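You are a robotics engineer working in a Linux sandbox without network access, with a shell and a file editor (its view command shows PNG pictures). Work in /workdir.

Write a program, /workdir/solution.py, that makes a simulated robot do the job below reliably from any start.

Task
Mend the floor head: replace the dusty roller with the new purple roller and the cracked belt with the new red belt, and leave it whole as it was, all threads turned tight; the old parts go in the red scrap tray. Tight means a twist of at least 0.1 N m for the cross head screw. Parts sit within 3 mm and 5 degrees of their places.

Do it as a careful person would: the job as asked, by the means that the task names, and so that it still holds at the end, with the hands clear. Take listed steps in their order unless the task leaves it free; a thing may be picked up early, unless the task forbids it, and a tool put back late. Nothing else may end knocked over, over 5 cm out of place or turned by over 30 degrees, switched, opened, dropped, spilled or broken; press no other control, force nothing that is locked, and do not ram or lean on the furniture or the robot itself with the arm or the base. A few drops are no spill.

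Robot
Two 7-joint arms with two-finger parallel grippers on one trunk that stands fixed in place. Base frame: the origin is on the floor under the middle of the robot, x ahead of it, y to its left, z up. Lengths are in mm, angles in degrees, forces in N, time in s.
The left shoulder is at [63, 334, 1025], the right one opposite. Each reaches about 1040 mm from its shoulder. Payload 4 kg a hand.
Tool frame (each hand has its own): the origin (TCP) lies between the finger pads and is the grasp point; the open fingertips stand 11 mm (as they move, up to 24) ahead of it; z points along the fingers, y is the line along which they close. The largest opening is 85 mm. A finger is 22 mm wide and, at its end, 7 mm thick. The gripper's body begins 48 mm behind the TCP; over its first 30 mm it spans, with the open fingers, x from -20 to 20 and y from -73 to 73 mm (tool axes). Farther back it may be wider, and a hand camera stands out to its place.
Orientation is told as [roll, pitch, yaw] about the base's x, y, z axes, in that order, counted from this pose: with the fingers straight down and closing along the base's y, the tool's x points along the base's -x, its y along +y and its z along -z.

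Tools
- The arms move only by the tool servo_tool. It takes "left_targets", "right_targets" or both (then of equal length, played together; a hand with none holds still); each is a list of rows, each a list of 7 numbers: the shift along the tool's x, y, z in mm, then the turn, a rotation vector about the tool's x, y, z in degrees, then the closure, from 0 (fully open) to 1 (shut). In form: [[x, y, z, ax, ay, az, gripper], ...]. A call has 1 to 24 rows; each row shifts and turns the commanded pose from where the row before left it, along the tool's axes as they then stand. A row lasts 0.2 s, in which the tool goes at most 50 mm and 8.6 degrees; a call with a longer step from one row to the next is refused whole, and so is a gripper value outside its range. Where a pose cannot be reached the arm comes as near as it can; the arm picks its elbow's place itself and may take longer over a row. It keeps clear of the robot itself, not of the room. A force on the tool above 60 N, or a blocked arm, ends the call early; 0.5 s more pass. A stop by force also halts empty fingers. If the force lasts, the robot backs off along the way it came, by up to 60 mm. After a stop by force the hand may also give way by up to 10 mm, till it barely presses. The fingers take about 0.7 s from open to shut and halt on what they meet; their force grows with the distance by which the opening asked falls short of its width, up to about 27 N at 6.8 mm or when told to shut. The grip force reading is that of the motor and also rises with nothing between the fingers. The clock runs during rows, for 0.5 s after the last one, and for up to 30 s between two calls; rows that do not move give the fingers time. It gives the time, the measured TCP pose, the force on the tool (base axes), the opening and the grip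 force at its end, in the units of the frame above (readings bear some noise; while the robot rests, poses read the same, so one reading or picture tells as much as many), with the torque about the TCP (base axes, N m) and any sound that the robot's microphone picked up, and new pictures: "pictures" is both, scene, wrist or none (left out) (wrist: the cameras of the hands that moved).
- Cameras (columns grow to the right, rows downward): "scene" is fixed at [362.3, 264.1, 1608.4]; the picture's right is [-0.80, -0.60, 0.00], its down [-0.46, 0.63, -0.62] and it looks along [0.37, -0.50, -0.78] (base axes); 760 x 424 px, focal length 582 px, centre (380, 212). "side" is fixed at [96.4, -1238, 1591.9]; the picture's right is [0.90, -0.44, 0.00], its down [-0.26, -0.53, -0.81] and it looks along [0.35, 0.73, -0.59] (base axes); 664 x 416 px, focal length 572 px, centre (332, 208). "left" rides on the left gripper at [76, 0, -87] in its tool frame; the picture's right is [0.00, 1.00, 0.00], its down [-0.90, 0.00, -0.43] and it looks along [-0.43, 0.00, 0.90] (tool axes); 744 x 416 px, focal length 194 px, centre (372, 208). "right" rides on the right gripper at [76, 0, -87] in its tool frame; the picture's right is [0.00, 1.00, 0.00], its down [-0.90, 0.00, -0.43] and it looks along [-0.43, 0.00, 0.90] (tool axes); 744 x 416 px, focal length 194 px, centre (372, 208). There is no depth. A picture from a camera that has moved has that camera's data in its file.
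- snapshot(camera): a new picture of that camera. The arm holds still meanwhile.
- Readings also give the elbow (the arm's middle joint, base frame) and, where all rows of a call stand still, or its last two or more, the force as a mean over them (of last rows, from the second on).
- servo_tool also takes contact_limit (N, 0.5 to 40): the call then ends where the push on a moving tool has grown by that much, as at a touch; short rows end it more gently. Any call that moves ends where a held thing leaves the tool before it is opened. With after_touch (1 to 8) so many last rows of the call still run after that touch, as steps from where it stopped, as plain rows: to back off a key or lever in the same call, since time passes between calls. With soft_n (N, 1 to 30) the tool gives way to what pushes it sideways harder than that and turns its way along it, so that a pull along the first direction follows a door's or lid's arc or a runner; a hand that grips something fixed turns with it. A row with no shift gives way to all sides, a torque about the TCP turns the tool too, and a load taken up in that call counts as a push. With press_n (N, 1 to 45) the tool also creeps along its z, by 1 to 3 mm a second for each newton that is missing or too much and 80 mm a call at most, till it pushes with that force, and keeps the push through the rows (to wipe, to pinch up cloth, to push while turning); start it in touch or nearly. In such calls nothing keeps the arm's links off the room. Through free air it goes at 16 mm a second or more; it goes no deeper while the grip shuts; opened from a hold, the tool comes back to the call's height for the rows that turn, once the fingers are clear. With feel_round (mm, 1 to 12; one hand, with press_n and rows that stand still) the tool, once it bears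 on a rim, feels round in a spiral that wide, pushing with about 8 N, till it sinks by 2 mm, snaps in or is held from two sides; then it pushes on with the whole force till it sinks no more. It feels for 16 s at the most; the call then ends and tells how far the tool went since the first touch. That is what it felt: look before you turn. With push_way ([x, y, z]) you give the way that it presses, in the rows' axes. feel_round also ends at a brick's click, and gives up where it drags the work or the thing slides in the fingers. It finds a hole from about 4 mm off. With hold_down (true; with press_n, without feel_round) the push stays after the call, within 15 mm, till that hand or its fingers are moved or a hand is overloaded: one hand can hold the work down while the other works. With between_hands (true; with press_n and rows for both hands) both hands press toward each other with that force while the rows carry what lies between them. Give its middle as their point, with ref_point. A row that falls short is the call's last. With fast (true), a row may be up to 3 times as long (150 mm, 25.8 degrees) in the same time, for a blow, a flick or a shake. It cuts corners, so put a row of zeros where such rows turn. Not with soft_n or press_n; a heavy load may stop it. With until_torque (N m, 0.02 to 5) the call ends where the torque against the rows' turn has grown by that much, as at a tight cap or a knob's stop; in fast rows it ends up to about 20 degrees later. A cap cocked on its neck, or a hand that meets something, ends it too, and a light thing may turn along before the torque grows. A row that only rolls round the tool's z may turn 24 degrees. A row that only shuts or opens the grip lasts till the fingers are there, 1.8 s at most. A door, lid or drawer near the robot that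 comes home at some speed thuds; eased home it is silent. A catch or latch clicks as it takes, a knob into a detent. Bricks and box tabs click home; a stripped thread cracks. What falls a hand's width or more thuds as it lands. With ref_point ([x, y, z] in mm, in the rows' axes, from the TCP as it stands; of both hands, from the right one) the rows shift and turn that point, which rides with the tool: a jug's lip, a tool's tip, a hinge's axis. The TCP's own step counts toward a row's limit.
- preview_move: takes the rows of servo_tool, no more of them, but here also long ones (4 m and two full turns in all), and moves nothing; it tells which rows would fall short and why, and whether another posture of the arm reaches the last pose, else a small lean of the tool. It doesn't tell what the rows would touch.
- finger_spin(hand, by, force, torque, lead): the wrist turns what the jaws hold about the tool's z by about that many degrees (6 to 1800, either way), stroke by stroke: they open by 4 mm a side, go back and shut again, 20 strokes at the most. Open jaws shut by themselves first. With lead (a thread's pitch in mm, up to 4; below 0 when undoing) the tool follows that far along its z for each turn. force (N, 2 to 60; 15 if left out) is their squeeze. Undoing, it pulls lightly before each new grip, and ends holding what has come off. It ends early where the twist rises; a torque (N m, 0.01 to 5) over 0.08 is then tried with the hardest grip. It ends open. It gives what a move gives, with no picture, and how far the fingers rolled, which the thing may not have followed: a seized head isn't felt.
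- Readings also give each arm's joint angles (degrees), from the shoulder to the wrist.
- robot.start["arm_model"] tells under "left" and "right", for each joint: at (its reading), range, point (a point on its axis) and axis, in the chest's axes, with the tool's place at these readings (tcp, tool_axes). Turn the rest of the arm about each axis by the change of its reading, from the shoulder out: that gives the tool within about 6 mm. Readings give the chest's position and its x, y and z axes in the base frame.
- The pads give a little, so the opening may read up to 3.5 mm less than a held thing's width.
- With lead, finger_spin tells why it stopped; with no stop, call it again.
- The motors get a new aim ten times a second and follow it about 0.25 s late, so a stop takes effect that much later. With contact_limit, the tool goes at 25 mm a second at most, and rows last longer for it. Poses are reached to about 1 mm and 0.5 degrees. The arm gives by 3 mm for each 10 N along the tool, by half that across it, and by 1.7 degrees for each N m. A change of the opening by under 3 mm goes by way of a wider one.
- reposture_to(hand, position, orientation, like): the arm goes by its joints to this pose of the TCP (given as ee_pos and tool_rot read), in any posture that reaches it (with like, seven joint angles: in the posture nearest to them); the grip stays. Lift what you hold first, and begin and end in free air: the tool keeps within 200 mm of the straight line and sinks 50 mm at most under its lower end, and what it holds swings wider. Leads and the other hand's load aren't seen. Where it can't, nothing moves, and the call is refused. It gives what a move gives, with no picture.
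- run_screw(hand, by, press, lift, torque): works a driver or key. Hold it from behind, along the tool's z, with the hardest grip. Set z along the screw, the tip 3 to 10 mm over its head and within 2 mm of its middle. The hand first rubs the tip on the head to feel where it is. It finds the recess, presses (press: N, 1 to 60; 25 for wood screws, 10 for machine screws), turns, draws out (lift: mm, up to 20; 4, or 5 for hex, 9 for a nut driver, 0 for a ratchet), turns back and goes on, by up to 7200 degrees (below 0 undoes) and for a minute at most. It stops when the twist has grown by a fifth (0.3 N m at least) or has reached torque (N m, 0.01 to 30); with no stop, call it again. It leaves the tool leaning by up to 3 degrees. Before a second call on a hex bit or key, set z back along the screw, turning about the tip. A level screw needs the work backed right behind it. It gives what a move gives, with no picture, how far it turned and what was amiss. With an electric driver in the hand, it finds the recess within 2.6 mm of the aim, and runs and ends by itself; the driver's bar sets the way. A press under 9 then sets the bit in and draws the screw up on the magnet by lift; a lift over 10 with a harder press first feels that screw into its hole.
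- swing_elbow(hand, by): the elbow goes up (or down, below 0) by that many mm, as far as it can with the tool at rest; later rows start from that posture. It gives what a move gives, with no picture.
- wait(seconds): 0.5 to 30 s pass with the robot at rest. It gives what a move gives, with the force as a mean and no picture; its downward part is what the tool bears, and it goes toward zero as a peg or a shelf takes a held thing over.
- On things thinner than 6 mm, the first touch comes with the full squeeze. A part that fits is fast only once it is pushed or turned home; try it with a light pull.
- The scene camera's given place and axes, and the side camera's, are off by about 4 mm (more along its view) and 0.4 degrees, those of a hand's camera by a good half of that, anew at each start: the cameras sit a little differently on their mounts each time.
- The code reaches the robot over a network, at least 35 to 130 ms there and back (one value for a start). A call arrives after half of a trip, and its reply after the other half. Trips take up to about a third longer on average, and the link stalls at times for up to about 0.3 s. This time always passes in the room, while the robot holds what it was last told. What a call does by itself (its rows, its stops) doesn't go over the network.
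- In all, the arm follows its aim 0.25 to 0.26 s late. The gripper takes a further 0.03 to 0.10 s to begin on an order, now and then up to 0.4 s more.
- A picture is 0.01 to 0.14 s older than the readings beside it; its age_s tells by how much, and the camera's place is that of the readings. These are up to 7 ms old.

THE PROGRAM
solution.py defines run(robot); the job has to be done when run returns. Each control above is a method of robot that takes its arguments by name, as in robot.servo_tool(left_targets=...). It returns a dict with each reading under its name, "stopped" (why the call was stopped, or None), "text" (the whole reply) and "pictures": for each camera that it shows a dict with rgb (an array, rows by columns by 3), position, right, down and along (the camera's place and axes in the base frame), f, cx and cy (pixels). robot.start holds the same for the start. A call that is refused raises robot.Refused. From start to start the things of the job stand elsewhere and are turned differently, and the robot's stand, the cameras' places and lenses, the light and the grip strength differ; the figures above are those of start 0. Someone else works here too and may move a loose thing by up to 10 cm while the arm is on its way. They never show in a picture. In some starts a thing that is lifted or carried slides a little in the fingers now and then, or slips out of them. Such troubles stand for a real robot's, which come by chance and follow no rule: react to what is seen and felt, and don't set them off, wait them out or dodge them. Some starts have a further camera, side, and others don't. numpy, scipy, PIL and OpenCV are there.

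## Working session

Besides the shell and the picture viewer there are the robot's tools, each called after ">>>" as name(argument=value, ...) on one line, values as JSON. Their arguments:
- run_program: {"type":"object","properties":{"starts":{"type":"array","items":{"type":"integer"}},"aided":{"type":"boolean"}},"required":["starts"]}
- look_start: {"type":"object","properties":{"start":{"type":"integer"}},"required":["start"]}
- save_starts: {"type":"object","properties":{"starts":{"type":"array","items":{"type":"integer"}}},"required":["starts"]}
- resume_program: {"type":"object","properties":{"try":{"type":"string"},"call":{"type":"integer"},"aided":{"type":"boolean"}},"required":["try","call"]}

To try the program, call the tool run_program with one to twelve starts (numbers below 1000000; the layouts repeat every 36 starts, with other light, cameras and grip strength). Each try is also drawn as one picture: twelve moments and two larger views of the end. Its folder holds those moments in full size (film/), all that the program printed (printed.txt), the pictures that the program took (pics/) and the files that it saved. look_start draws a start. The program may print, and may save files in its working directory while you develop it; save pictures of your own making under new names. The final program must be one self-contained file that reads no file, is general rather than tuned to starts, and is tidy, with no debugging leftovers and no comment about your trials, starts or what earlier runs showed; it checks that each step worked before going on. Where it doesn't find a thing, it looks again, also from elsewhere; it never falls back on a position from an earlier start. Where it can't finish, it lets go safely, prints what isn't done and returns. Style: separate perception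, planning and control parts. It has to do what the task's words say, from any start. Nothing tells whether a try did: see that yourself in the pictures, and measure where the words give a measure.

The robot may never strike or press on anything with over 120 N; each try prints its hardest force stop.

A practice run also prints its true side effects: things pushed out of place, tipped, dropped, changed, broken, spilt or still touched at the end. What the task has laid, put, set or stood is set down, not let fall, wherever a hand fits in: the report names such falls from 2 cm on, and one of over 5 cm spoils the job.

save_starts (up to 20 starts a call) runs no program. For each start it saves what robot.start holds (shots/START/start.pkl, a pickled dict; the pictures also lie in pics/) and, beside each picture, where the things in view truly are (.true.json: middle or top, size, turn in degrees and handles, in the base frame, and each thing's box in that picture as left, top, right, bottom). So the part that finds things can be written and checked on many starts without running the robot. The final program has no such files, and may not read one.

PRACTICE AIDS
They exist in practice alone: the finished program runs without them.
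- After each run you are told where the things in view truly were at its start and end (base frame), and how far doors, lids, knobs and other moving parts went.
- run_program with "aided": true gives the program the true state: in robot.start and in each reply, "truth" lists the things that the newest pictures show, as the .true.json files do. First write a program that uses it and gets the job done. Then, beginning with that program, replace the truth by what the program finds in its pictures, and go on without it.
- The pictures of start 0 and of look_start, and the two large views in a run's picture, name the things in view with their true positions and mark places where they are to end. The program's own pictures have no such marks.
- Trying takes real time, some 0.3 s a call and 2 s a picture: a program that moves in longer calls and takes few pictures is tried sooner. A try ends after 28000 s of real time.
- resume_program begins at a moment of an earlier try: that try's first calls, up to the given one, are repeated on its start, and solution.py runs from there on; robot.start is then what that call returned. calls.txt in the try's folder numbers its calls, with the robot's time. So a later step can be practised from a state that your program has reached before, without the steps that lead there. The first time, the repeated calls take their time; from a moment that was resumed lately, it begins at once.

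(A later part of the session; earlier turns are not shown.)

>>> run_program(starts=[324,360,220,222,223,224,225,227,228,229,230,232])

```text
start 324: the program ran to its end; ended at 809 s after 428 calls; force stops 0; side effects: none; picture: runs/097_start324/film.png
truly, at the start (base frame, mm): purple roller middle [513.0, -279.0, 738.0], turned 88.0 degrees; red belt middle [584.0, -435.0, 741.0], turned -90.0 degrees; yellow belt cover middle [685.0, -146.0, 767.0], turned -90.0 degrees; grey sole plate middle [685.0, -263.0, 786.0], turned -90.0 degrees; dusty roller middle [647.0, -253.0, 760.0], turned -90.0 degrees; scrap top [658.0, -570.0, 724.0], turned -90.0 degrees; address label middle [713.0, 250.0, 795.0], turned -90.0 degrees; leaflet middle [901.0, -90.0, 868.0], turned -87.0 degrees
truly, at the end (base frame, mm): purple roller middle [647.0, -254.0, 760.0], turned -90.0 degrees; red belt middle [676.0, -149.0, 760.0], turned -90.0 degrees; yellow belt cover middle [685.0, -146.0, 767.0], turned -90.0 degrees; grey sole plate middle [685.0, -264.0, 786.0], turned -90.0 degrees; cross head screw middle [693.0, -188.0, 781.0], turned 72.0 degrees; dusty roller middle [661.0, -585.0, 743.0], turned 0.0 degrees; cracked belt middle [658.0, -544.0, 737.0], turned -89.0 degrees; scrap top [659.0, -571.0, 724.0], turned -90.0 degrees; blue mailer right front ear middle [477.0, 461.0, 721.0], turned to -0.0 degrees (shut 90.0, open 0.0); blue mailer right wall top middle [560.0, 415.0, 721.0], turned to 0.0 degrees (shut 90.0, open 0.0); blue mailer right inner wall middle [560.0, 381.0, 721.0], turned to 0.0 degrees (shut 90.0, open 0.0); blue mailer right outer wall middle [560.0, 450.0, 721.0], turned to -0.0 degrees (shut 90.0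, open 0.0); electric cross screwdriver middle [830.0, -460.0, 879.0], turned -90.0 degrees; red scrap tray middle [659.0, -571.0, 732.0], turned -90.0 degrees; yellow bristle strip middle [610.0, -725.0, 785.0], turned -90.0 degrees; blue mailer front wall middle [475.0, 580.0, 721.0], turned to 0.0 degrees (shut 90.0, open 0.0)
truly, parts that move: blue mailer right front ear turns from 90 (shut) to 0 (open) degrees: -0 at the start, -0 to -0 on the way, -0 at the end; blue mailer right wall top turns from 90 (shut) to 0 (open) degrees: 0 at the start, 0 to 0 on the way, 0 at the end; blue mailer right inner wall turns from 90 (shut) to 0 (open) degrees: 0 at the start, 0 to 0 on the way, 0 at the end; blue mailer right outer wall turns from 90 (shut) to 0 (open) degrees: -0 at the start, -0 to -0 on the way, -0 at the end; blue mailer front wall turns from 90 (shut) to 0 (open) degrees: 0 at the start, 0 to 0 on the way, 0 at the end; blue mailer right back ear turns from 90 (shut) to 0 (open) degrees: 0 at the start, 0 to 0 on the way, 0 at the end; blue mailer back wall turns from 90 (shut) to 0 (open) degrees: -0 at the start, -0 to -0 on the way, -0 at the end; blue mailer left front ear turns from 90 (shut) to 0 (open) degrees: -0 at the start, -0 to -0 on the way, -0 at the end
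The floor head is mended.

start 360: the program ran to its end; ended at 894 s after 491 calls; force stops 0; side effects: none; picture: runs/097_start360/film.png
truly, at the start (base frame, mm): purple roller middle [513.0, -279.0, 738.0], turned 88.0 degrees; red belt middle [584.0, -435.0, 741.0], turned -90.0 degrees; yellow belt cover middle [685.0, -146.0, 767.0], turned -90.0 degrees; grey sole plate middle [685.0, -263.0, 786.0], turned -90.0 degrees; cross head screw middle [693.0, -188.0, 781.0], turned -90.0 degrees; dusty roller middle [647.0, -253.0, 760.0], turned -90.0 degrees; scrap top [658.0, -570.0, 724.0], turned -90.0 degrees; electric cross screwdriver middle [829.0, -460.0, 879.0], turned -90.0 degrees; red scrap tray middle [658.0, -570.0, 732.0], turned -90.0 degrees; way bar (green end pushed in: it drives in; red: o middle [834.0, -460.0, 828.0], slid to -5.0 (shut -5.0, open 5.0); yellow bristle strip middle [610.0, -725.0, 785.0], turned -90.0 degrees; electric cross screwdriver shaft middle [828.0, -460.0, 775.0], turned to 0.0 degrees (shut 0.0, open 360.0); green bristle strip middle [660.0, -725.0, 785.0], turned -90.0 degrees; green bristle strip middle [710.0, -725.0, 785.0], turned -90.0 degrees
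truly, at the end (base frame, mm): purple roller middle [647.0, -254.0, 760.0], turned -90.0 degrees; red belt middle [676.0, -149.0, 760.0], turned -89.0 degrees; yellow belt cover middle [685.0, -146.0, 767.0], turned -90.0 degrees; grey sole plate middle [685.0, -263.0, 786.0], turned -90.0 degrees; cross head screw middle [693.0, -188.0, 781.0], turned 180.0 degrees; dusty roller middle [659.0, -581.0, 742.0], turned 0.0 degrees; cracked belt middle [659.0, -538.0, 737.0], turned -90.0 degrees; scrap top [658.0, -569.0, 724.0], turned -90.0 degrees; blue mailer right front ear middle [477.0, 461.0, 721.0], turned to -0.0 degrees (shut 90.0, open 0.0); blue mailer right inner wall middle [560.0, 381.0, 721.0], turned to 0.0 degrees (shut 90.0, open 0.0); blue mailer right wall top middle [560.0, 415.0, 721.0], turned to 0.0 degrees (shut 90.0, open 0.0); blue mailer right outer wall middle [560.0, 450.0, 721.0], turned to -0.0 degrees (shut 90.0, open 0.0); electric cross screwdriver middle [825.0, -458.0, 879.0], turned -89.0 degrees; red scrap tray middle [658.0, -569.0, 732.0], turned -90.0 degrees; yellow bristle strip middle [610.0, -725.0, 785.0], turned -90.0 degrees; blue mailer front wall middle [475.0, 580.0, 721.0], turned to 0.0 degrees (shut 90.0, open 0.0)
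truly, parts that move: way bar (green end pushed in: it drives in; red: o slides from -5 (shut) to 5 (open) mm: -5 at the start, -5 to 5 on the way, 5 at the end; electric cross screwdriver shaft turns from 0 (shut) to 360 (open) degrees: 0 at the start, 0 to 11150.2 on the way, 3965 at the end; blue mailer right front ear turns from 90 (shut) to 0 (open) degrees: -0 at the start, -0 to -0 on the way, -0 at the end; blue mailer right wall top turns from 90 (shut) to 0 (open) degrees: 0 at the start, 0 to 0 on the way, 0 at the end; blue mailer right inner wall turns from 90 (shut) to 0 (open) degrees: 0 at the start, 0 to 0 on the way, 0 at the end; blue mailer right outer wall turns from 90 (shut) to 0 (open) degrees: -0 at the start, -0 to -0 on the way, -0 at the end; blue mailer front wall turns from 90 (shut) to 0 (open) degrees: 0 at the start, 0 to 0 on the way, 0 at the end; blue mailer right back ear turns from 90 (shut) to 0 (open) degrees: 0 at the start, 0 to 0 on the way, 0 at the end
The floor head is mended.

start 220: the program ran to its end; ended at 902 s after 464 calls; force stops 0; side effects: none; picture: runs/097_start220/film.png
truly, at the start (base frame, mm): purple roller middle [552.0, -248.0, 743.0], turned -90.0 degrees; red belt middle [544.0, -407.0, 733.0], turned 82.0 degrees; yellow belt cover middle [685.0, -146.0, 767.0], turned -90.0 degrees; grey sole plate middle [685.0, -263.0, 786.0], turned -90.0 degrees; dusty roller middle [647.0, -253.0, 760.0], turned -90.0 degrees; scrap top [658.0, -570.0, 724.0], turned -90.0 degrees; electric cross screwdriver middle [829.0, -460.0, 879.0], turned -90.0 degrees; red scrap tray middle [658.0, -570.0, 732.0], turned -90.0 degrees; address label middle [713.0, 250.0, 795.0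], turned -90.0 degrees; yellow bristle strip middle [610.0, -725.0, 785.0], turned -90.0 degrees; way bar (green end pushed in: it drives in; red: o middle [834.0, -460.0, 828.0], slid to -5.0 (shut -5.0, open 5.0); green bristle strip middle [660.0, -725.0, 785.0], turned -90.0 degrees; leaflet middle [904.0, -98.0, 868.0], turned -93.0 degrees
truly, at the end (base frame, mm): purple roller middle [647.0, -254.0, 760.0], turned -90.0 degrees; red belt middle [677.0, -149.0, 760.0], turned -90.0 degrees; yellow belt cover middle [685.0, -146.0, 767.0], turned -90.0 degrees; grey sole plate middle [685.0, -263.0, 786.0], turned -90.0 degrees; cross head screw middle [693.0, -188.0, 781.0], turned 169.0 degrees; dusty roller middle [661.0, -582.0, 743.0], turned -179.0 degrees; cracked belt middle [661.0, -541.0, 737.0], turned -89.0 degrees; scrap top [658.0, -569.0, 724.0], turned -90.0 degrees; blue mailer right front ear middle [477.0, 461.0, 721.0], turned to -0.0 degrees (shut 90.0, open 0.0); blue mailer right wall top middle [560.0, 415.0, 721.0], turned to 0.0 degrees (shut 90.0, open 0.0); blue mailer right inner wall middle [560.0, 381.0, 721.0], turned to 0.0 degrees (shut 90.0, open 0.0); blue mailer right outer wall middle [560.0, 450.0, 721.0], turned to -0.0 degrees (shut 90.0, open 0.0); electric cross screwdriver middle [827.0, -461.0, 879.0], turned -90.0 degrees; red scrap tray middle [658.0, -569.0, 732.0], turned -90.0 degrees; blue mailer front wall middle [475.0, 580.0, 721.0], turned to 0.0 degrees (shut 90.0, open 0.0); yellow bristle strip middle [610.0, -725.0, 785.0], turned -90.0 degrees
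truly, parts that move: way bar (green end pushed in: it drives in; red: o slides from -5 (shut) to 5 (open) mm: -5 at the start, -5 to 5 on the way, 5 at the end; blue mailer right front ear turns from 90 (shut) to 0 (open) degrees: -0 at the start, -0 to -0 on the way, -0 at the end; blue mailer right wall top turns from 90 (shut) to 0 (open) degrees: 0 at the start, 0 to 0 on the way, 0 at the end; blue mailer right inner wall turns from 90 (shut) to 0 (open) degrees: 0 at the start, 0 to 0 on the way, 0 at the end; blue mailer right outer wall turns from 90 (shut) to 0 (open) degrees: -0 at the start, -0 to -0 on the way, -0 at the end; blue mailer front wall turns from 90 (shut) to 0 (open) degrees: 0 at the start, 0 to 0 on the way, 0 at the end; blue mailer right back ear turns from 90 (shut) to 0 (open) degrees: 0 at the start, 0 to 0 on the way, 0 at the end; electric cross screwdriver shaft turns from 0 (shut) to 360 (open) degrees: 0 at the start, 0 to 11345.5 on the way, 4266.9 at the end
The floor head is mended.

start 222: the program ran to its end; ended at 917 s after 458 calls; force stops 0; side effects: none; picture: runs/097_start222/film.png
truly, at the start (base frame, mm): purple roller middle [552.0, -248.0, 743.0], turned -90.0 degrees; red belt middle [535.0, -479.0, 724.0], turned -5.0 degrees; yellow belt cover middle [685.0, -146.0, 767.0], turned -90.0 degrees; grey sole plate middle [685.0, -263.0, 786.0], turned -90.0 degrees; dusty roller middle [647.0, -253.0, 760.0], turned -90.0 degrees; scrap top [658.0, -570.0, 724.0], turned -90.0 degrees; address label middle [713.0, 250.0, 795.0], turned -90.0 degrees; label feeder middle [761.0, 250.0, 757.0], turned -90.0 degrees
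truly, at the end (base frame, mm): purple roller middle [647.0, -253.0, 760.0], turned -90.0 degrees; red belt middle [676.0, -149.0, 760.0], turned -89.0 degrees; yellow belt cover middle [685.0, -146.0, 767.0], turned -90.0 degrees; grey sole plate middle [685.0, -263.0, 786.0], turned -90.0 degrees; cross head screw middle [693.0, -188.0, 781.0], turned 42.0 degrees; dusty roller middle [659.0, -593.0, 742.0], turned 180.0 degrees; cracked belt middle [656.0, -543.0, 737.0], turned -90.0 degrees; scrap top [658.0, -570.0, 724.0], turned -90.0 degrees; blue mailer right front ear middle [477.0, 461.0, 721.0], turned to -0.0 degrees (shut 90.0, open 0.0); blue mailer right wall top middle [560.0, 415.0, 721.0], turned to 0.0 degrees (shut 90.0, open 0.0); blue mailer right inner wall middle [560.0, 381.0, 721.0], turned to 0.0 degrees (shut 90.0, open 0.0); blue mailer right outer wall middle [560.0, 450.0, 721.0], turned to -0.0 degrees (shut 90.0, open 0.0); electric cross screwdriver middle [826.0, -463.0, 879.0], turned -90.0 degrees; red scrap tray middle [658.0, -570.0, 732.0], turned -90.0 degrees; yellow bristle strip middle [610.0, -725.0, 785.0], turned -90.0 degrees; blue mailer front wall middle [475.0, 580.0, 721.0], turned to 0.0 degrees (shut 90.0, open 0.0)
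truly, parts that move: blue mailer right front ear turns from 90 (shut) to 0 (open) degrees: -0 at the start, -0 to -0 on the way, -0 at the end; blue mailer right wall top turns from 90 (shut) to 0 (open) degrees: 0 at the start, 0 to 0 on the way, 0 at the end; blue mailer right inner wall turns from 90 (shut) to 0 (open) degrees: 0 at the start, 0 to 0 on the way, 0 at the end; blue mailer right outer wall turns from 90 (shut) to 0 (open) degrees: -0 at the start, -0 to -0 on the way, -0 at the end; blue mailer front wall turns from 90 (shut) to 0 (open) degrees: 0 at the start, 0 to 0 on the way, 0 at the end; blue mailer right back ear turns from 90 (shut) to 0 (open) degrees: 0 at the start, 0 to 0 on the way, 0 at the end; blue mailer back wall turns from 90 (shut) to 0 (open) degrees: -0 at the start, -0 to -0 on the way, -0 at the end; blue mailer left front ear turns from 90 (shut) to 0 (open) degrees: -0 at the start, -0 to -0 on the way, -0 at the end
The floor head is mended.

start 223: the program ran to its end; ended at 870 s after 457 calls; force stops 0; side effects: none; picture: runs/097_start223/film.png
truly, at the start (base frame, mm): purple roller middle [552.0, -248.0, 743.0], turned -90.0 degrees; red belt middle [500.0, -442.0, 724.0], turned 11.0 degrees; yellow belt cover middle [685.0, -146.0, 767.0], turned -90.0 degrees; grey sole plate middle [685.0, -263.0, 786.0], turned -90.0 degrees; cross head screw middle [693.0, -188.0, 781.0], turned -90.0 degrees; cross head screw middle [741.0, -205.0, 781.0], turned -90.0 degrees; dusty roller middle [647.0, -253.0, 760.0], turned -90.0 degrees; scrap top [658.0, -570.0, 724.0], turned -90.0 degrees; address label middle [713.0, 250.0, 795.0], turned -90.0 degrees; electric cross screwdriver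 middle [829.0, -460.0, 879.0], turned -90.0 degrees; label feeder middle [761.0, 250.0, 757.0], turned -90.0 degrees; red scrap tray middle [658.0, -570.0, 732.0], turned -90.0 degrees
truly, at the end (base frame, mm): purple roller middle [647.0, -253.0, 760.0], turned -90.0 degrees; red belt middle [675.0, -149.0, 760.0], turned -90.0 degrees; yellow belt cover middle [685.0, -146.0, 767.0], turned -90.0 degrees; grey sole plate middle [685.0, -263.0, 786.0], turned -90.0 degrees; cross head screw middle [693.0, -188.0, 781.0], turned 155.0 degrees; cross head screw middle [741.0, -205.0, 781.0], turned -60.0 degrees; dusty roller middle [658.0, -587.0, 743.0], turned -180.0 degrees; cracked belt middle [659.0, -549.0, 737.0], turned -89.0 degrees; scrap top [658.0, -574.0, 724.0], turned -90.0 degrees; blue mailer right front ear middle [477.0, 461.0, 721.0], turned to -0.0 degrees (shut 90.0, open 0.0); blue mailer right inner wall middle [560.0, 381.0, 721.0], turned to 0.0 degrees (shut 90.0, open 0.0); blue mailer right wall top middle [560.0, 415.0, 721.0], turned to 0.0 degrees (shut 90.0, open 0.0); blue mailer right outer wall middle [560.0, 450.0, 721.0], turned to -0.0 degrees (shut 90.0, open 0.0); electric cross screwdriver middle [831.0, -459.0, 879.0], turned -89.0 degrees; red scrap tray middle [658.0, -574.0, 732.0], turned -90.0 degrees; yellow bristle strip middle [610.0, -725.0, 785.0], turned -90.0 degrees
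truly, parts that move: blue mailer right front ear turns from 90 (shut) to 0 (open) degrees: -0 at the start, -0 to -0 on the way, -0 at the end; blue mailer right wall top turns from 90 (shut) to 0 (open) degrees: 0 at the start, 0 to 0 on the way, 0 at the end; blue mailer right inner wall turns from 90 (shut) to 0 (open) degrees: 0 at the start, 0 to 0 on the way, 0 at the end; blue mailer right outer wall turns from 90 (shut) to 0 (open) degrees: -0 at the start, -0 to -0 on the way, -0 at the end; blue mailer front wall turns from 90 (shut) to 0 (open) degrees: 0 at the start, 0 to 0 on the way, 0 at the end; blue mailer right back ear turns from 90 (shut) to 0 (open) degrees: 0 at the start, 0 to 0 on the way, 0 at the end; way bar (green end pushed in: it drives in; red: o slides from -5 (shut) to 5 (open) mm: -5 at the start, -5 to 5 on the way, 5 at the end; electric cross screwdriver shaft turns from 0 (shut) to 360 (open) degrees: 0 at the start, 0 to 11608 on the way, 4473.1 at the end
The floor head is mended.

start 224: the program ran to its end; ended at 862 s after 457 calls; force stops 0; side effects: none; picture: runs/097_start224/film.png
truly, at the start (base frame, mm): purple roller middle [552.0, -248.0, 743.0], turned -90.0 degrees; red belt middle [499.0, -423.0, 724.0], turned -29.0 degrees; yellow belt cover middle [685.0, -146.0, 767.0], turned -90.0 degrees; grey sole plate middle [685.0, -263.0, 786.0], turned -90.0 degrees; dusty roller middle [647.0, -253.0, 760.0], turned -90.0 degrees; scrap top [658.0, -570.0, 724.0], turned -90.0 degrees; address label middle [713.0, 250.0, 795.0], turned -90.0 degrees; label feeder middle [761.0, 250.0, 757.0], turned -90.0 degrees
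truly, at the end (base frame, mm): purple roller middle [647.0, -253.0, 760.0], turned -90.0 degrees; red belt middle [676.0, -149.0, 760.0], turned -90.0 degrees; yellow belt cover middle [685.0, -146.0, 767.0], turned -90.0 degrees; grey sole plate middle [685.0, -263.0, 786.0], turned -90.0 degrees; cross head screw middle [693.0, -188.0, 781.0], turned 74.0 degrees; dusty roller middle [659.0, -587.0, 742.0], turned -180.0 degrees; cracked belt middle [657.0, -547.0, 737.0], turned -90.0 degrees; scrap top [658.0, -569.0, 724.0], turned -90.0 degrees; blue mailer right front ear middle [476.0, 461.0, 721.0], turned to -0.0 degrees (shut 90.0, open 0.0); blue mailer right wall top middle [560.0, 415.0, 721.0], turned to 0.0 degrees (shut 90.0, open 0.0); blue mailer right inner wall middle [560.0, 381.0, 721.0], turned to 0.0 degrees (shut 90.0, open 0.0); blue mailer right outer wall middle [560.0, 450.0, 721.0], turned to -0.0 degrees (shut 90.0, open 0.0); electric cross screwdriver middle [830.0, -459.0, 879.0], turned -90.0 degrees; red scrap tray middle [658.0, -569.0, 732.0], turned -90.0 degrees; yellow bristle strip middle [610.0, -725.0, 785.0], turned -90.0 degrees; blue mailer front wall middle [475.0, 580.0, 721.0], turned to 0.0 degrees (shut 90.0, open 0.0)
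truly, parts that move: blue mailer right front ear turns from 90 (shut) to 0 (open) degrees: -0 at the start, -0 to -0 on the way, -0 at the end; blue mailer right wall top turns from 90 (shut) to 0 (open) degrees: 0 at the start, 0 to 0 on the way, 0 at the end; blue mailer right inner wall turns from 90 (shut) to 0 (open) degrees: 0 at the start, 0 to 0 on the way, 0 at the end; blue mailer right outer wall turns from 90 (shut) to 0 (open) degrees: -0 at the start, -0 to -0 on the way, -0 at the end; blue mailer front wall turns from 90 (shut) to 0 (open) degrees: 0 at the start, 0 to 0 on the way, 0 at the end; blue mailer right back ear turns from 90 (shut) to 0 (open) degrees: 0 at the start, 0 to 0 on the way, 0 at the end; blue mailer back wall turns from 90 (shut) to 0 (open) degrees: -0 at the start, -0 to -0 on the way, -0 at the end; blue mailer left front ear turns from 90 (shut) to 0 (open) degrees: -0 at the start, -0 to -0 on the way, -0 at the end
The floor head is mended.

start 225: the program ran to its end; ended at 949 s after 499 calls; force stops 0; side effects: none; picture: runs/097_start225/film.png
truly, at the start (base frame, mm): purple roller middle [552.0, -248.0, 743.0], turned -90.0 degrees; red belt middle [842.0, -364.0, 724.0], turned -87.0 degrees; yellow belt cover middle [685.0, -146.0, 767.0], turned -90.0 degrees; grey sole plate middle [685.0, -263.0, 786.0], turned -90.0 degrees; cross head screw middle [693.0, -188.0, 781.0], turned -90.0 degrees; cross head screw middle [741.0, -205.0, 781.0], turned -90.0 degrees; dusty roller middle [647.0, -253.0, 760.0], turned -90.0 degrees; scrap top [658.0, -570.0, 724.0], turned -90.0 degrees; yellow bristle strip middle [610.0, -725.0, 785.0], turned -90.0 degrees; red scrap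 tray middle [658.0, -570.0, 732.0], turned -90.0 degrees; green bristle strip middle [660.0, -725.0, 785.0], turned -90.0 degrees; green bristle strip middle [710.0, -725.0, 785.0], turned -90.0 degrees; electric cross screwdriver middle [829.0, -460.0, 879.0], turned -90.0 degrees; yellow bristle strip middle [760.0, -725.0, 785.0], turned -90.0 degrees; way bar (green end pushed in: it drives in; red: o middle [834.0, -460.0, 828.0], slid to -5.0 (shut -5.0, open 5.0); electric cross screwdriver shaft middle [828.0, -460.0, 775.0], turned to 0.0 degrees (shut 0.0, open 360.0)
truly, at the end (base frame, mm): purple roller middle [647.0, -253.0, 760.0], turned -90.0 degrees; red belt middle [676.0, -148.0, 760.0], turned -89.0 degrees; yellow belt cover middle [686.0, -146.0, 767.0], turned -90.0 degrees; grey sole plate middle [685.0, -263.0, 786.0], turned -90.0 degrees; cross head screw middle [693.0, -188.0, 781.0], turned -37.0 degrees; cross head screw middle [741.0, -205.0, 781.0], turned 35.0 degrees; dusty roller middle [658.0, -591.0, 742.0], turned -180.0 degrees; cracked belt middle [659.0, -542.0, 737.0], turned -90.0 degrees; scrap top [659.0, -570.0, 724.0], turned -90.0 degrees; blue mailer right front ear middle [476.0, 461.0, 721.0], turned to -0.0 degrees (shut 90.0, open 0.0); blue mailer right inner wall middle [560.0, 381.0, 721.0], turned to 0.0 degrees (shut 90.0, open 0.0); blue mailer right wall top middle [560.0, 415.0, 721.0], turned to 0.0 degrees (shut 90.0, open 0.0); blue mailer right outer wall middle [560.0, 450.0, 721.0], turned to -0.0 degrees (shut 90.0, open 0.0); electric cross screwdriver middle [829.0, -462.0, 879.0], turned -90.0 degrees; red scrap tray middle [659.0, -570.0, 732.0], turned -90.0 degrees; yellow bristle strip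 middle [610.0, -725.0, 785.0], turned -90.0 degrees
truly, parts that move: way bar (green end pushed in: it drives in; red: o slides from -5 (shut) to 5 (open) mm: -5 at the start, -5 to 5 on the way, 5 at the end; electric cross screwdriver shaft turns from 0 (shut) to 360 (open) degrees: 0 at the start, 0 to 12098.2 on the way, 3978.9 at the end; blue mailer right front ear turns from 90 (shut) to 0 (open) degrees: -0 at the start, -0 to -0 on the way, -0 at the end; blue mailer right wall top turns from 90 (shut) to 0 (open) degrees: 0 at the start, 0 to 0 on the way, 0 at the end; blue mailer right inner wall turns from 90 (shut) to 0 (open) degrees: 0 at the start, 0 to 0 on the way, 0 at the end; blue mailer right outer wall turns from 90 (shut) to 0 (open) degrees: -0 at the start, -0 to -0 on the way, -0 at the end; blue mailer front wall turns from 90 (shut) to 0 (open) degrees: 0 at the start, 0 to 0 on the way, 0 at the end; blue mailer right back ear turns from 90 (shut) to 0 (open) degrees: 0 at the start, 0 to 0 on the way, 0 at the end
The floor head is mended.

start 227: the program ran to its end; ended at 947 s after 479 calls; force stops 0; side effects: none; picture: runs/097_start227/film.png
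truly, at the start (base frame, mm): purple roller middle [552.0, -248.0, 743.0], turned -90.0 degrees; red belt middle [503.0, -303.0, 724.0], turned -38.0 degrees; yellow belt cover middle [685.0, -146.0, 767.0], turned -90.0 degrees; grey sole plate middle [685.0, -263.0, 786.0], turned -90.0 degrees; cross head screw middle [693.0, -188.0, 781.0], turned -90.0 degrees; cross head screw middle [741.0, -205.0, 781.0], turned -90.0 degrees; dusty roller middle [647.0, -253.0, 760.0], turned -90.0 degrees; scrap top [658.0, -570.0, 724.0], turned -90.0 degrees; yellow bristle strip middle [610.0, -725.0, 785.0], turned -90.0 degrees; green bristle strip middle [660.0, -725.0, 785.0], turned -90.0 degrees; red scrap tray middle [658.0, -570.0, 732.0], turned -90.0 degrees; green bristle strip middle [710.0, -725.0, 785.0], turned -90.0 degrees; electric cross screwdriver middle [829.0, -460.0, 879.0], turned -90.0 degrees; yellow bristle strip middle [760.0, -725.0, 785.0], turned -90.0 degrees; way bar (green end pushed in: it drives in; red: o middle [834.0, -460.0, 828.0], slid to -5.0 (shut -5.0, open 5.0)
truly, at the end (base frame, mm): purple roller middle [647.0, -253.0, 760.0], turned -90.0 degrees; red belt middle [676.0, -149.0, 760.0], turned -90.0 degrees; yellow belt cover middle [685.0, -146.0, 767.0], turned -90.0 degrees; grey sole plate middle [685.0, -263.0, 786.0], turned -90.0 degrees; cross head screw middle [693.0, -188.0, 781.0], turned 13.0 degrees; cross head screw middle [741.0, -205.0, 781.0], turned 83.0 degrees; dusty roller middle [660.0, -593.0, 742.0], turned -179.0 degrees; cracked belt middle [659.0, -544.0, 737.0], turned -90.0 degrees; scrap top [658.0, -569.0, 724.0], turned -90.0 degrees; blue mailer right front ear middle [477.0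, 461.0, 721.0], turned to -0.0 degrees (shut 90.0, open 0.0); blue mailer right wall top middle [560.0, 415.0, 721.0], turned to 0.0 degrees (shut 90.0, open 0.0); blue mailer right inner wall middle [560.0, 381.0, 721.0], turned to 0.0 degrees (shut 90.0, open 0.0); blue mailer right outer wall middle [560.0, 450.0, 721.0], turned to -0.0 degrees (shut 90.0, open 0.0); electric cross screwdriver middle [830.0, -461.0, 879.0], turned -90.0 degrees; red scrap tray middle [658.0, -569.0, 732.0], turned -90.0 degrees; yellow bristle strip middle [610.0, -725.0, 785.0], turned -90.0 degrees
truly, parts that move: way bar (green end pushed in: it drives in; red: o slides from -5 (shut) to 5 (open) mm: -5 at the start, -5 to 5 on the way, 5 at the end; blue mailer right front ear turns from 90 (shut) to 0 (open) degrees: -0 at the start, -0 to -0 on the way, -0 at the end; blue mailer right wall top turns from 90 (shut) to 0 (open) degrees: 0 at the start, 0 to 0 on the way, 0 at the end; blue mailer right inner wall turns from 90 (shut) to 0 (open) degrees: 0 at the start, 0 to 0 on the way, 0 at the end; blue mailer right outer wall turns from 90 (shut) to 0 (open) degrees: -0 at the start, -0 to -0 on the way, -0 at the end; blue mailer front wall turns from 90 (shut) to 0 (open) degrees: 0 at the start, 0 to 0 on the way, 0 at the end; electric cross screwdriver shaft turns from 0 (shut) to 360 (open) degrees: 0 at the start, 0 to 11693.9 on the way, 4601.1 at the end
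The floor head is mended.

start 228: the program ran to its end; ended at 861 s after 459 calls; force stops 0; side effects: none; picture: runs/097_start228/film.png
truly, at the start (base frame, mm): purple roller middle [552.0, -248.0, 743.0], turned -90.0 degrees; red belt middle [629.0, -394.0, 724.0], turned -94.0 degrees; yellow belt cover middle [685.0, -146.0, 767.0], turned -90.0 degrees; grey sole plate middle [685.0, -263.0, 786.0], turned -90.0 degrees; dusty roller middle [647.0, -253.0, 760.0], turned -90.0 degrees; scrap top [658.0, -570.0, 724.0], turned -90.0 degrees; electric cross screwdriver middle [829.0, -460.0, 879.0], turned -90.0 degrees; red scrap tray middle [658.0, -570.0, 732.0], turned -90.0 degrees; yellow bristle strip middle [610.0, -725.0, 785.0], turned -90.0 degrees
truly, at the end (base frame, mm): purple roller middle [647.0, -253.0, 760.0], turned -90.0 degrees; red belt middle [676.0, -149.0, 760.0], turned -90.0 degrees; yellow belt cover middle [686.0, -146.0, 767.0], turned -90.0 degrees; grey sole plate middle [685.0, -263.0, 786.0], turned -90.0 degrees; cross head screw middle [693.0, -188.0, 781.0], turned 49.0 degrees; dusty roller middle [659.0, -585.0, 742.0], turned 0.0 degrees; cracked belt middle [655.0, -544.0, 737.0], turned -90.0 degrees; scrap top [658.0, -570.0, 724.0], turned -90.0 degrees; blue mailer right front ear middle [476.0, 461.0, 721.0], turned to -0.0 degrees (shut 90.0, open 0.0); blue mailer right wall top middle [560.0, 415.0, 721.0], turned to 0.0 degrees (shut 90.0, open 0.0); blue mailer right inner wall middle [560.0, 381.0, 721.0], turned to 0.0 degrees (shut 90.0, open 0.0); blue mailer right outer wall middle [560.0, 450.0, 721.0], turned to -0.0 degrees (shut 90.0, open 0.0); electric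 cross screwdriver middle [829.0, -461.0, 879.0], turned -90.0 degrees; red scrap tray middle [658.0, -570.0, 732.0], turned -90.0 degrees; yellow bristle strip middle [610.0, -725.0, 785.0], turned -90.0 degrees; blue mailer front wall middle [475.0, 580.0, 721.0], turned to 0.0 degrees (shut 90.0, open 0.0)
truly, parts that move: blue mailer right front ear turns from 90 (shut) to 0 (open) degrees: -0 at the start, -0 to -0 on the way, -0 at the end; blue mailer right wall top turns from 90 (shut) to 0 (open) degrees: 0 at the start, 0 to 0 on the way, 0 at the end; blue mailer right inner wall turns from 90 (shut) to 0 (open) degrees: 0 at the start, 0 to 0 on the way, 0 at the end; blue mailer right outer wall turns from 90 (shut) to 0 (open) degrees: -0 at the start, -0 to -0 on the way, -0 at the end; blue mailer front wall turns from 90 (shut) to 0 (open) degrees: 0 at the start, 0 to 0 on the way, 0 at the end; blue mailer right back ear turns from 90 (shut) to 0 (open) degrees: 0 at the start, 0 to 0 on the way, 0 at the end; way bar (green end pushed in: it drives in; red: o slides from -5 (shut) to 5 (open) mm: -5 at the start, -5 to 5 on the way, 5 at the end; electric cross screwdriver shaft turns from 0 (shut) to 360 (open) degrees: 0 at the start, 0 to 11436.5 on the way, 4411.8 at the end
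The floor head is mended.

start 229: the program ran to its end; ended at 855 s after 448 calls; force stops 0; side effects: none; picture: runs/097_start229/film.png
truly, at the start (base frame, mm): purple roller middle [552.0, -298.0, 743.0], turned -90.0 degrees; red belt middle [753.0, -462.0, 733.0], turned 52.0 degrees; yellow belt cover middle [685.0, -196.0, 767.0], turned -90.0 degrees; grey sole plate middle [685.0, -313.0, 786.0], turned -90.0 degrees; cross head screw middle [693.0, -238.0, 781.0], turned -90.0 degrees; cross head screw middle [741.0, -255.0, 781.0], turned -90.0 degrees; dusty roller middle [647.0, -303.0, 760.0], turned -90.0 degrees; scrap top [658.0, -620.0, 724.0], turned -90.0 degrees; yellow bristle strip middle [610.0, -775.0, 785.0], turned -90.0 degrees; red scrap tray middle [658.0, -620.0, 732.0], turned -90.0 degrees; green bristle strip middle [660.0, -775.0, 785.0], turned -90.0 degrees; green bristle strip middle [710.0, -775.0, 785.0], turned -90.0 degrees; address label middle [713.0, 200.0, 795.0], turned -90.0 degrees; electric cross screwdriver middle [829.0, -510.0, 879.0], turned -90.0 degrees
truly, at the end (base frame, mm): purple roller middle [647.0, -303.0, 760.0], turned -90.0 degrees; red belt middle [676.0, -199.0, 760.0], turned -90.0 degrees; yellow belt cover middle [685.0, -196.0, 767.0], turned -90.0 degrees; grey sole plate middle [685.0, -313.0, 786.0], turned -90.0 degrees; cross head screw middle [693.0, -238.0, 781.0], turned 136.0 degrees; cross head screw middle [741.0, -255.0, 781.0], turned -75.0 degrees; dusty roller middle [659.0, -638.0, 743.0], turned -180.0 degrees; cracked belt middle [660.0, -594.0, 737.0], turned -89.0 degrees; scrap top [658.0, -620.0, 724.0], turned -90.0 degrees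; blue mailer right front ear middle [477.0, 411.0, 721.0], turned to -0.0 degrees (shut 90.0, open 0.0); blue mailer right outer wall middle [560.0, 400.0, 721.0], turned to -0.0 degrees (shut 90.0, open 0.0); blue mailer right wall top middle [560.0, 365.0, 721.0], turned to 0.0 degrees (shut 90.0, open 0.0); blue mailer front wall middle [475.0, 530.0, 721.0], turned to 0.0 degrees (shut 90.0, open 0.0); blue mailer right inner wall middle [560.0, 331.0, 721.0], turned to 0.0 degrees (shut 90.0, open 0.0); electric cross screwdriver middle [829.0, -508.0, 879.0], turned -91.0 degrees; blue mailer middle [560.0, 530.0, 721.0], turned -90.0 degrees
truly, parts that move: blue mailer right front ear turns from 90 (shut) to 0 (open) degrees: -0 at the start, -0 to -0 on the way, -0 at the end; blue mailer right outer wall turns from 90 (shut) to 0 (open) degrees: -0 at the start, -0 to -0 on the way, -0 at the end; blue mailer right wall top turns from 90 (shut) to 0 (open) degrees: 0 at the start, 0 to 0 on the way, 0 at the end; blue mailer front wall turns from 90 (shut) to 0 (open) degrees: 0 at the start, 0 to 0 on the way, 0 at the end; blue mailer right inner wall turns from 90 (shut) to 0 (open) degrees: 0 at the start, 0 to 0 on the way, 0 at the end; way bar (green end pushed in: it drives in; red: o slides from -5 (shut) to 5 (open) mm: -5 at the start, -5 to 5 on the way, 5 at the end; electric cross screwdriver shaft turns from 0 (shut) to 360 (open) degrees: 0 at the start, 0 to 10552.6 on the way, 3190.8 at the end
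The floor head is mended.

start 230: the program ran to its end; ended at 898 s after 473 calls; force stops 0; side effects: none; picture: runs/097_start230/film.png
truly, at the start (base frame, mm): purple roller middle [552.0, -248.0, 743.0], turned -90.0 degrees; red belt middle [627.0, -402.0, 733.0], turned -84.0 degrees; yellow belt cover middle [685.0, -146.0, 767.0], turned -90.0 degrees; grey sole plate middle [685.0, -263.0, 786.0], turned -90.0 degrees; dusty roller middle [647.0, -253.0, 760.0], turned -90.0 degrees; scrap top [658.0, -570.0, 724.0], turned -90.0 degrees; electric cross screwdriver middle [829.0, -460.0, 879.0], turned -90.0 degrees; red scrap tray middle [658.0, -570.0, 732.0], turned -90.0 degrees; address label middle [713.0, 250.0, 795.0], turned -90.0 degrees; way bar (green end pushed in: it drives in; red: o middle [834.0, -460.0, 828.0], slid to -5.0 (shut -5.0, open 5.0); yellow bristle strip middle [610.0, -725.0, 785.0], turned -90.0 degrees; electric cross screwdriver shaft middle [828.0, -460.0, 775.0], turned to 0.0 degrees (shut 0.0, open 360.0); green bristle strip middle [660.0, -725.0, 785.0], turned -90.0 degrees; label feeder middle [761.0, 250.0, 757.0], turned -90.0 degrees; blue mailer right inner wall middle [560.0, 381.0, 721.0], turned to 0.0 degrees (shut 90.0, open 0.0)
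truly, at the end (base frame, mm): purple roller middle [647.0, -253.0, 760.0], turned -90.0 degrees; red belt middle [677.0, -148.0, 760.0], turned -89.0 degrees; yellow belt cover middle [685.0, -145.0, 767.0], turned -90.0 degrees; grey sole plate middle [685.0, -263.0, 786.0], turned -90.0 degrees; cross head screw middle [693.0, -188.0, 781.0], turned -26.0 degrees; dusty roller middle [661.0, -586.0, 743.0], turned -179.0 degrees; cracked belt middle [658.0, -540.0, 737.0], turned -90.0 degrees; scrap top [659.0, -570.0, 724.0], turned -90.0 degrees; blue mailer right front ear middle [476.0, 461.0, 721.0], turned to -0.0 degrees (shut 90.0, open 0.0); blue mailer right wall top middle [560.0, 415.0, 721.0], turned to 0.0 degrees (shut 90.0, open 0.0); blue mailer right inner wall middle [560.0, 381.0, 721.0], turned to 0.0 degrees (shut 90.0, open 0.0); blue mailer right outer wall middle [560.0, 450.0, 721.0], turned to -0.0 degrees (shut 90.0, open 0.0); electric cross screwdriver middle [830.0, -460.0, 879.0], turned -90.0 degrees; red scrap tray middle [659.0, -570.0, 732.0], turned -90.0 degrees; blue mailer front wall middle [475.0, 580.0, 721.0], turned to 0.0 degrees (shut 90.0, open 0.0); yellow bristle strip middle [610.0, -725.0, 785.0], turned -90.0 degrees
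truly, parts that move: way bar (green end pushed in: it drives in; red: o slides from -5 (shut) to 5 (open) mm: -5 at the start, -5 to 5 on the way, 5 at the end; electric cross screwdriver shaft turns from 0 (shut) to 360 (open) degrees: 0 at the start, 0 to 13288.5 on the way, 6319.6 at the end; blue mailer right inner wall turns from 90 (shut) to 0 (open) degrees: 0 at the start, 0 to 0 on the way, 0 at the end; blue mailer right front ear turns from 90 (shut) to 0 (open) degrees: -0 at the start, -0 to -0 on the way, -0 at the end; blue mailer right wall top turns from 90 (shut) to 0 (open) degrees: 0 at the start, 0 to 0 on the way, 0 at the end; blue mailer right outer wall turns from 90 (shut) to 0 (open) degrees: -0 at the start, -0 to -0 on the way, -0 at the end; blue mailer front wall turns from 90 (shut) to 0 (open) degrees: 0 at the start, 0 to 0 on the way, 0 at the end; blue mailer right back ear turns from 90 (shut) to 0 (open) degrees: 0 at the start, 0 to 0 on the way, 0 at the end
The floor head is mended.

start 232: the program ran to its end; ended at 952 s after 502 calls; force stops 0; side effects: none; picture: runs/097_start232/film.png
truly, at the start (base frame, mm): purple roller middle [552.0, -248.0, 743.0], turned -90.0 degrees; red belt middle [827.0, -327.0, 724.0], turned 52.0 degrees; yellow belt cover middle [685.0, -146.0, 767.0], turned -90.0 degrees; grey sole plate middle [685.0, -263.0, 786.0], turned -90.0 degrees; cross head screw middle [693.0, -188.0, 781.0], turned -90.0 degrees; cross head screw middle [741.0, -205.0, 781.0], turned -90.0 degrees; dusty roller middle [647.0, -253.0, 760.0], turned -90.0 degrees; scrap top [658.0, -570.0, 724.0], turned -90.0 degrees; red scrap tray middle [658.0, -570.0, 732.0], turned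 -90.0 degrees; yellow bristle strip middle [610.0, -725.0, 785.0], turned -90.0 degrees; electric cross screwdriver middle [829.0, -460.0, 879.0], turned -90.0 degrees; green bristle strip middle [660.0, -725.0, 785.0], turned -90.0 degrees; way bar (green end pushed in: it drives in; red: o middle [834.0, -460.0, 828.0], slid to -5.0 (shut -5.0, open 5.0); green bristle strip middle [710.0, -725.0, 785.0], turned -90.0 degrees; electric cross screwdriver shaft middle [828.0, -460.0, 775.0], turned to 0.0 degrees (shut 0.0, open 360.0); yellow bristle strip middle [760.0, -725.0, 785.0], turned -90.0 degrees
truly, at the end (base frame, mm): purple roller middle [647.0, -254.0, 760.0], turned -90.0 degrees; red belt middle [676.0, -149.0, 760.0], turned -89.0 degrees; yellow belt cover middle [685.0, -146.0, 767.0], turned -90.0 degrees; grey sole plate middle [685.0, -263.0, 786.0], turned -90.0 degrees; cross head screw middle [693.0, -188.0, 781.0], turned 121.0 degrees; cross head screw middle [741.0, -205.0, 781.0], turned 121.0 degrees; dusty roller middle [661.0, -586.0, 742.0], turned -180.0 degrees; cracked belt middle [660.0, -544.0, 737.0], turned -89.0 degrees; scrap top [658.0, -570.0, 724.0], turned -90.0 degrees; blue mailer right front ear middle [477.0, 461.0, 721.0], turned to -0.0 degrees (shut 90.0, open 0.0); blue mailer right wall top middle [560.0, 415.0, 721.0], turned to 0.0 degrees (shut 90.0, open 0.0); blue mailer right inner wall middle [560.0, 381.0, 721.0], turned to 0.0 degrees (shut 90.0, open 0.0); blue mailer right outer wall middle [560.0, 450.0, 721.0], turned to -0.0 degrees (shut 90.0, open 0.0); electric cross screwdriver middle [830.0, -460.0, 879.0], turned -90.0 degrees; red scrap tray middle [658.0, -570.0, 732.0], turned -90.0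 degrees; yellow bristle strip middle [610.0, -725.0, 785.0], turned -90.0 degrees
truly, parts that move: way bar (green end pushed in: it drives in; red: o slides from -5 (shut) to 5 (open) mm: -5 at the start, -5 to 5 on the way, 5 at the end; electric cross screwdriver shaft turns from 0 (shut) to 360 (open) degrees: 0 at the start, 0 to 11696.1 on the way, 4515.1 at the end; blue mailer right front ear turns from 90 (shut) to 0 (open) degrees: -0 at the start, -0 to -0 on the way, -0 at the end; blue mailer right wall top turns from 90 (shut) to 0 (open) degrees: 0 at the start, 0 to 0 on the way, 0 at the end; blue mailer right inner wall turns from 90 (shut) to 0 (open) degrees: 0 at the start, 0 to 0 on the way, 0 at the end; blue mailer right outer wall turns from 90 (shut) to 0 (open) degrees: -0 at the start, -0 to -0 on the way, -0 at the end; blue mailer front wall turns from 90 (shut) to 0 (open) degrees: 0 at the start, 0 to 0 on the way, 0 at the end; blue mailer back wall turns from 90 (shut) to 0 (open) degrees: -0 at the start, -0 to -0 on the way, -0 at the end
The floor head is mended.
```

```bash
cd /workdir; ls runs/097_start360; head -3 runs/097_start360/calls.txt; for d in runs/097_start*; do echo $d waits $(grep -c " wait" $d/calls.txt) screws $(grep -c run_screw $d/calls.txt); done; grep run_screw runs/097_start360/calls.txt | cut -c1-250; sed -n '/def gauge_driver/,/def take_off_plate/p' src/f_job.py
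```

```text
calls.txt
film
film.png
pics
printed.txt
solution.py
1 2.4 s reposture_to
2 4.1 s reposture_to
3 5.9 s servo_tool
runs/097_start220 waits 0 screws 0
runs/097_start222 waits 0 screws 0
runs/097_start223 waits 0 screws 0
runs/097_start224 waits 0 screws 0
runs/097_start225 waits 0 screws 0
runs/097_start227 waits 1 screws 0
runs/097_start228 waits 0 screws 0
runs/097_start229 waits 0 screws 0
runs/097_start230 waits 0 screws 0
runs/097_start232 waits 1 screws 0
runs/097_start324 waits 0 screws 0
runs/097_start360 waits 1 screws 0
    def gauge_driver(self):
        """Measure how the driver sits in the fingers, again if it has swung; its bit shows best over the cover."""
        hand = self.right
        for x in (-62, -62, -35, -62, -90, -62):
            self.travel(hand, self.driver_at(apply(COVER_SEAT, (x, -2.5, 22))))
            before, pose = hand.load_pose, driver_in_fingers(self.look(hand, DRIVER), hand.load_pose)
            if pose is not None:
                hand.load_pose = pose
                if apart(before, pose)[1] < 3:
                    return
        raise Setback("the screwdriver's bit is not to be seen")

    def push_way_bar(self):
        """The left fingertips push the bar's green end in while the right hand holds the driver out to them."""
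        self.gauge_driver()
        driver = self.bench.head @ shift(-65, 118, 216) @ turn(z=80)
        self.travel(self.right, self.right.holding_at(driver))
        bar = shift(*apply(self.right.load_pose, DRIVER_BAR)) @ attitude(driver)
        far, near, home = (bar @ shift(x=gap) @ turn(y=75) @ DOWN @ shift(z=-FINGERTIP) for gap in (130, 40, 5))
        self.left.move(far, near, opening=0)
        self.left.move(home, pace=2, touch=4, settle=0)
        self.driving_in = "click" in self.link.reply["text"]
        self.left.move(far, REST["left"])
        if not self.driving_in:
            raise Setback("the driver's way bar did not click over")

    def set_bit(self, point):
        """Lower the bit onto a screw's head."""
        self.gauge_driver()
        above, *way_down = (self.driver_at(point + (0, 0, height)) for height in (14, 8, 3, -9))
        self.travel(self.right, above)
        self.right.home_in(*way_down, point=apply(self.right.load.grip, DRIVER_TIP), pace=2, touch=2)

    def bit_height(self):
        """The height of the bit's tip over the top of a tight screw."""
        return apply(inv(self.bench.head) @ self.right.load_pose, DRIVER_TIP)[2] - SCREW_HEADS[0, 2]

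    def undo_screw(self, point, again):
        """Pressing runs the driver; a screw that comes out raises the bit. Tell whether the screw is loose."""
        self.set_bit(point)
        heights = []
        while len(heights) < 3 or heights[-1] - heights[-2] > 0.4:
            self.right.press(10, 7)
            heights.append(self.bit_height())
        note("heights", np.array(heights))
        return heights[-1] - min(heights) > 2 or again and heights[-1] > 0.6

    def tighten_screw(self, point):
        """Run the screw in till the twist rises, which a slow turn of the hand watches for. Tell whether it did."""
        self.set_bit(point + (0, 0, 5))
        heights = [self.bit_height()]
        for rows in (8, 8, 24, 12):
            twisted = self.right.press(10, rows, swivel=-0.2, until_torque=TIGHT)
            heights.append(self.bit_height())
            note("heights", np.array(heights), twisted)
            if twisted and heights[-1] < 0.5:
                return True
            if len(heights) > 2 and heights[-2] - heights[-1] < 0.5 and not twisted:
                break
        return False

    def turn_screws(self, inward):
        self.take_driver()
        if inward and not self.driving_in:
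            self.push_way_bar()
        for number, point in enumerate(SCREW_HEADS):
            for attempt, offset in enumerate(SCREW_SEARCH):
                if self.tight[number] != inward:
                    aim = point + (*offset, 0)
                    self.tight[number] = self.tighten_screw(aim) if inward else not self.undo_screw(aim, attempt > 0)
                    self.right.shove(z=24, pace=6)
            if self.tight[number] != inward:
                raise Setback("a screw does not turn")

    def sink_driver(self, x, y):
        """Lower the bit into the stand's hole, giving way wherever it binds; tell whether it went all the way in."""
        hand = self.right

        def height():
            return hand.pose[2, 3] - target[2, 3]

        self.gauge_driver()
        target = hand.holding_at(self.driver_home @ shift(x, y))
        self.travel(hand, shift(z=85) @ target)
        hand.home_in(*(shift(z=z) @ target for z in (76, 69, 58, 46)),
                     point=apply(hand.load.grip, DRIVER_TIP), pace=3, touch=3)
        for way_past_rim in ({}, {"feel_round": 2}):
            if 50 < height() < 62:
                note("rim", height())
                hand.press(4, 6, **way_past_rim)
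        heights = [50, height()]
        while 4 < heights[-1] < heights[-2] - 0.5:
            hand.move(shift(z=-2 - heights[-1]) @ hand.pose, pace=4, touch=2 * len(heights) + 1)
            heights.append(height())
        note("sink", np.array(heights))
        return heights[-1] < 10

    def return_driver(self):
        hand = self.right
        if not hand.holds(DRIVER):
            return
        for offset in STAND_SEARCH:
            if self.sink_driver(*offset):
                self.let_go(hand, gap=30, back=70)
                self.withdraw(hand)
                return
            hand.shove(z=self.driver_home[2, 3] + 85 - hand.load_pose[2, 3], pace=8)
        raise Setback("the screwdriver does not go into its stand")

    # ---- taking apart

    def carry_plate(self, goal):
        """Bring the plate over a place. Its screws ride loose in it, so it is kept level and just clear of the head."""
        hand, head = self.right, self.bench.head
        if not hand.load:
            self.find(PLATE)
            self.take(PLATE, plate_grasps)
            hand.load_pose = shift(z=hand.pose[2, 3] - PLATE_HOLD - hand.load_pose[2, 3]) @ hand.load_pose
        self.lift(hand, head[2, 3] + PLATE_LIFT - hand.load_pose[2, 3])
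        way = (head @ shift(z=PLATE_LIFT - stop[2, 3]) @ stop for stop in (shift(10, -18) @ PLATE_SEAT, goal))
        if hand.move(*map(hand.holding_at, way), pace=5, touch=4):
            self.park()
            raise Setback("the sole plate caught on something")

    def take_off_plate(self):
```

View /workdir/runs/097_start360/film.png

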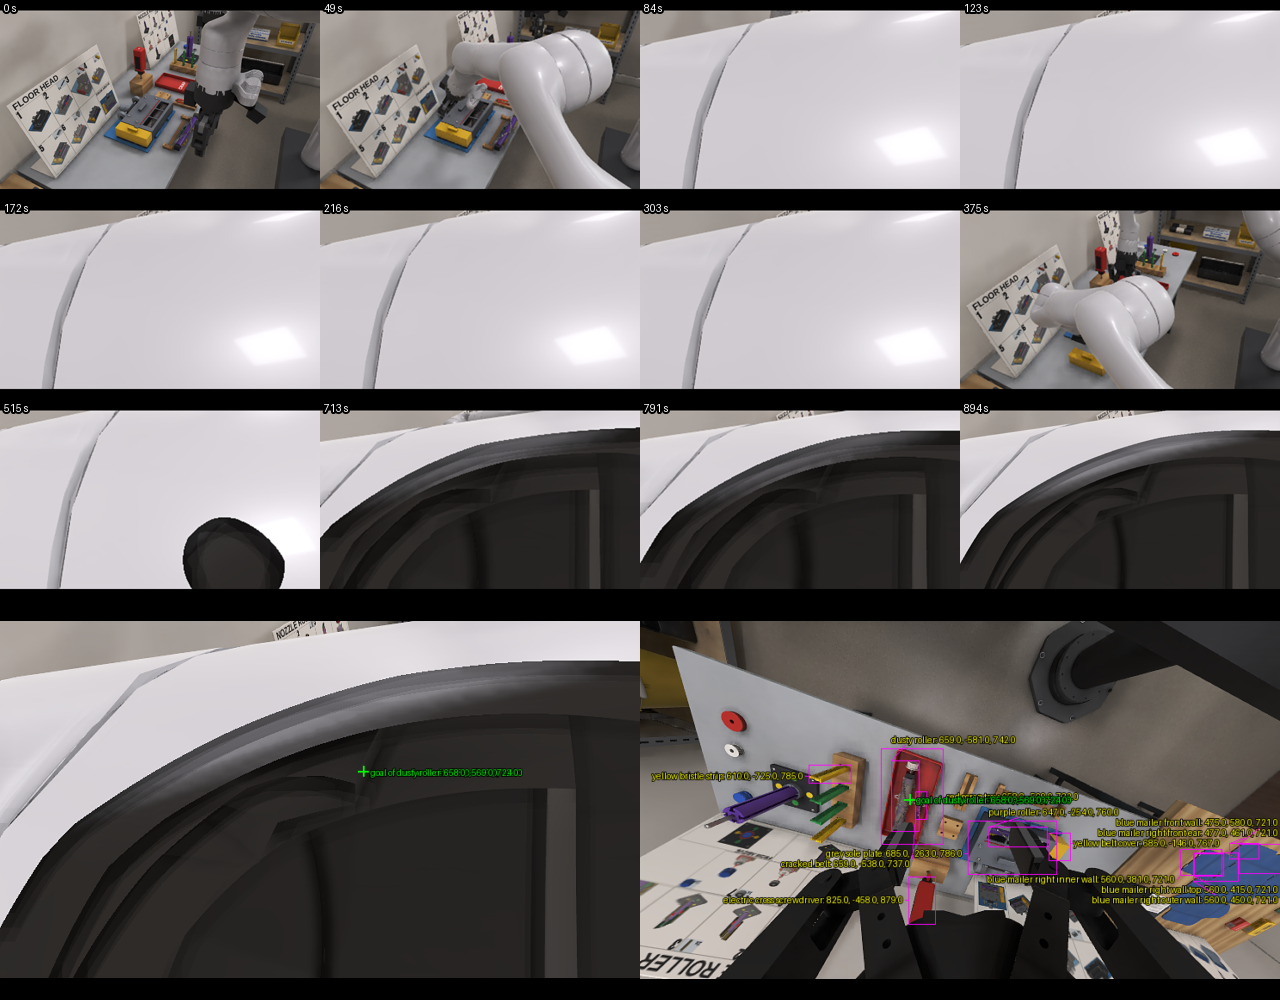

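```bash
cd /workdir; for s in 227 232 360; do echo == $s; grep -B7 -A3 " wait" runs/097_start$s/calls.txt | cut -c1-200; done; ls runs/097_start360/pics | head -8; ls runs/097_start360/pics | wc -l; ls runs/097_start360/film
```

```text
== 227
253 492.1 s servo_tool
254 492.2 s snapshot
255 495.1 s servo_tool
256 496.7 s servo_tool
257 498.7 s servo_tool
258 499.9 s servo_tool
259 503.3 s servo_tool
260 504.9 s wait
261 505.9 s servo_tool
262 508.9 s servo_tool
263 510.1 s servo_tool
== 232
40 87.3 s servo_tool
41 90.4 s servo_tool
42 90.5 s snapshot
43 93.0 s servo_tool
44 94.6 s servo_tool
45 96.2 s servo_tool
46 97.0 s servo_tool
47 98.6 s wait
48 101.5 s servo_tool
49 102.7 s servo_tool
50 106.3 s servo_tool
== 360
370 675.3 s servo_tool
371 676.6 s servo_tool
372 678.0 s servo_tool
373 679.9 s servo_tool
374 681.0 s servo_tool
375 682.0 s servo_tool
376 683.8 s servo_tool
377 685.3 s wait
378 688.3 s servo_tool
379 689.5 s servo_tool
380 692.4 s servo_tool
000_left.json
000_left.png
000_right.json
000_right.png
000_scene.json
000_scene.png
000_side.json
000_side.png
182
00_0s.png
01_49s.png
02_84s.png
03_123s.png
04_172s.png
05_216s.png
06_303s.png
07_375s.png
08_515s.png
09_713s.png
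10_791s.png
11_894s.png
```

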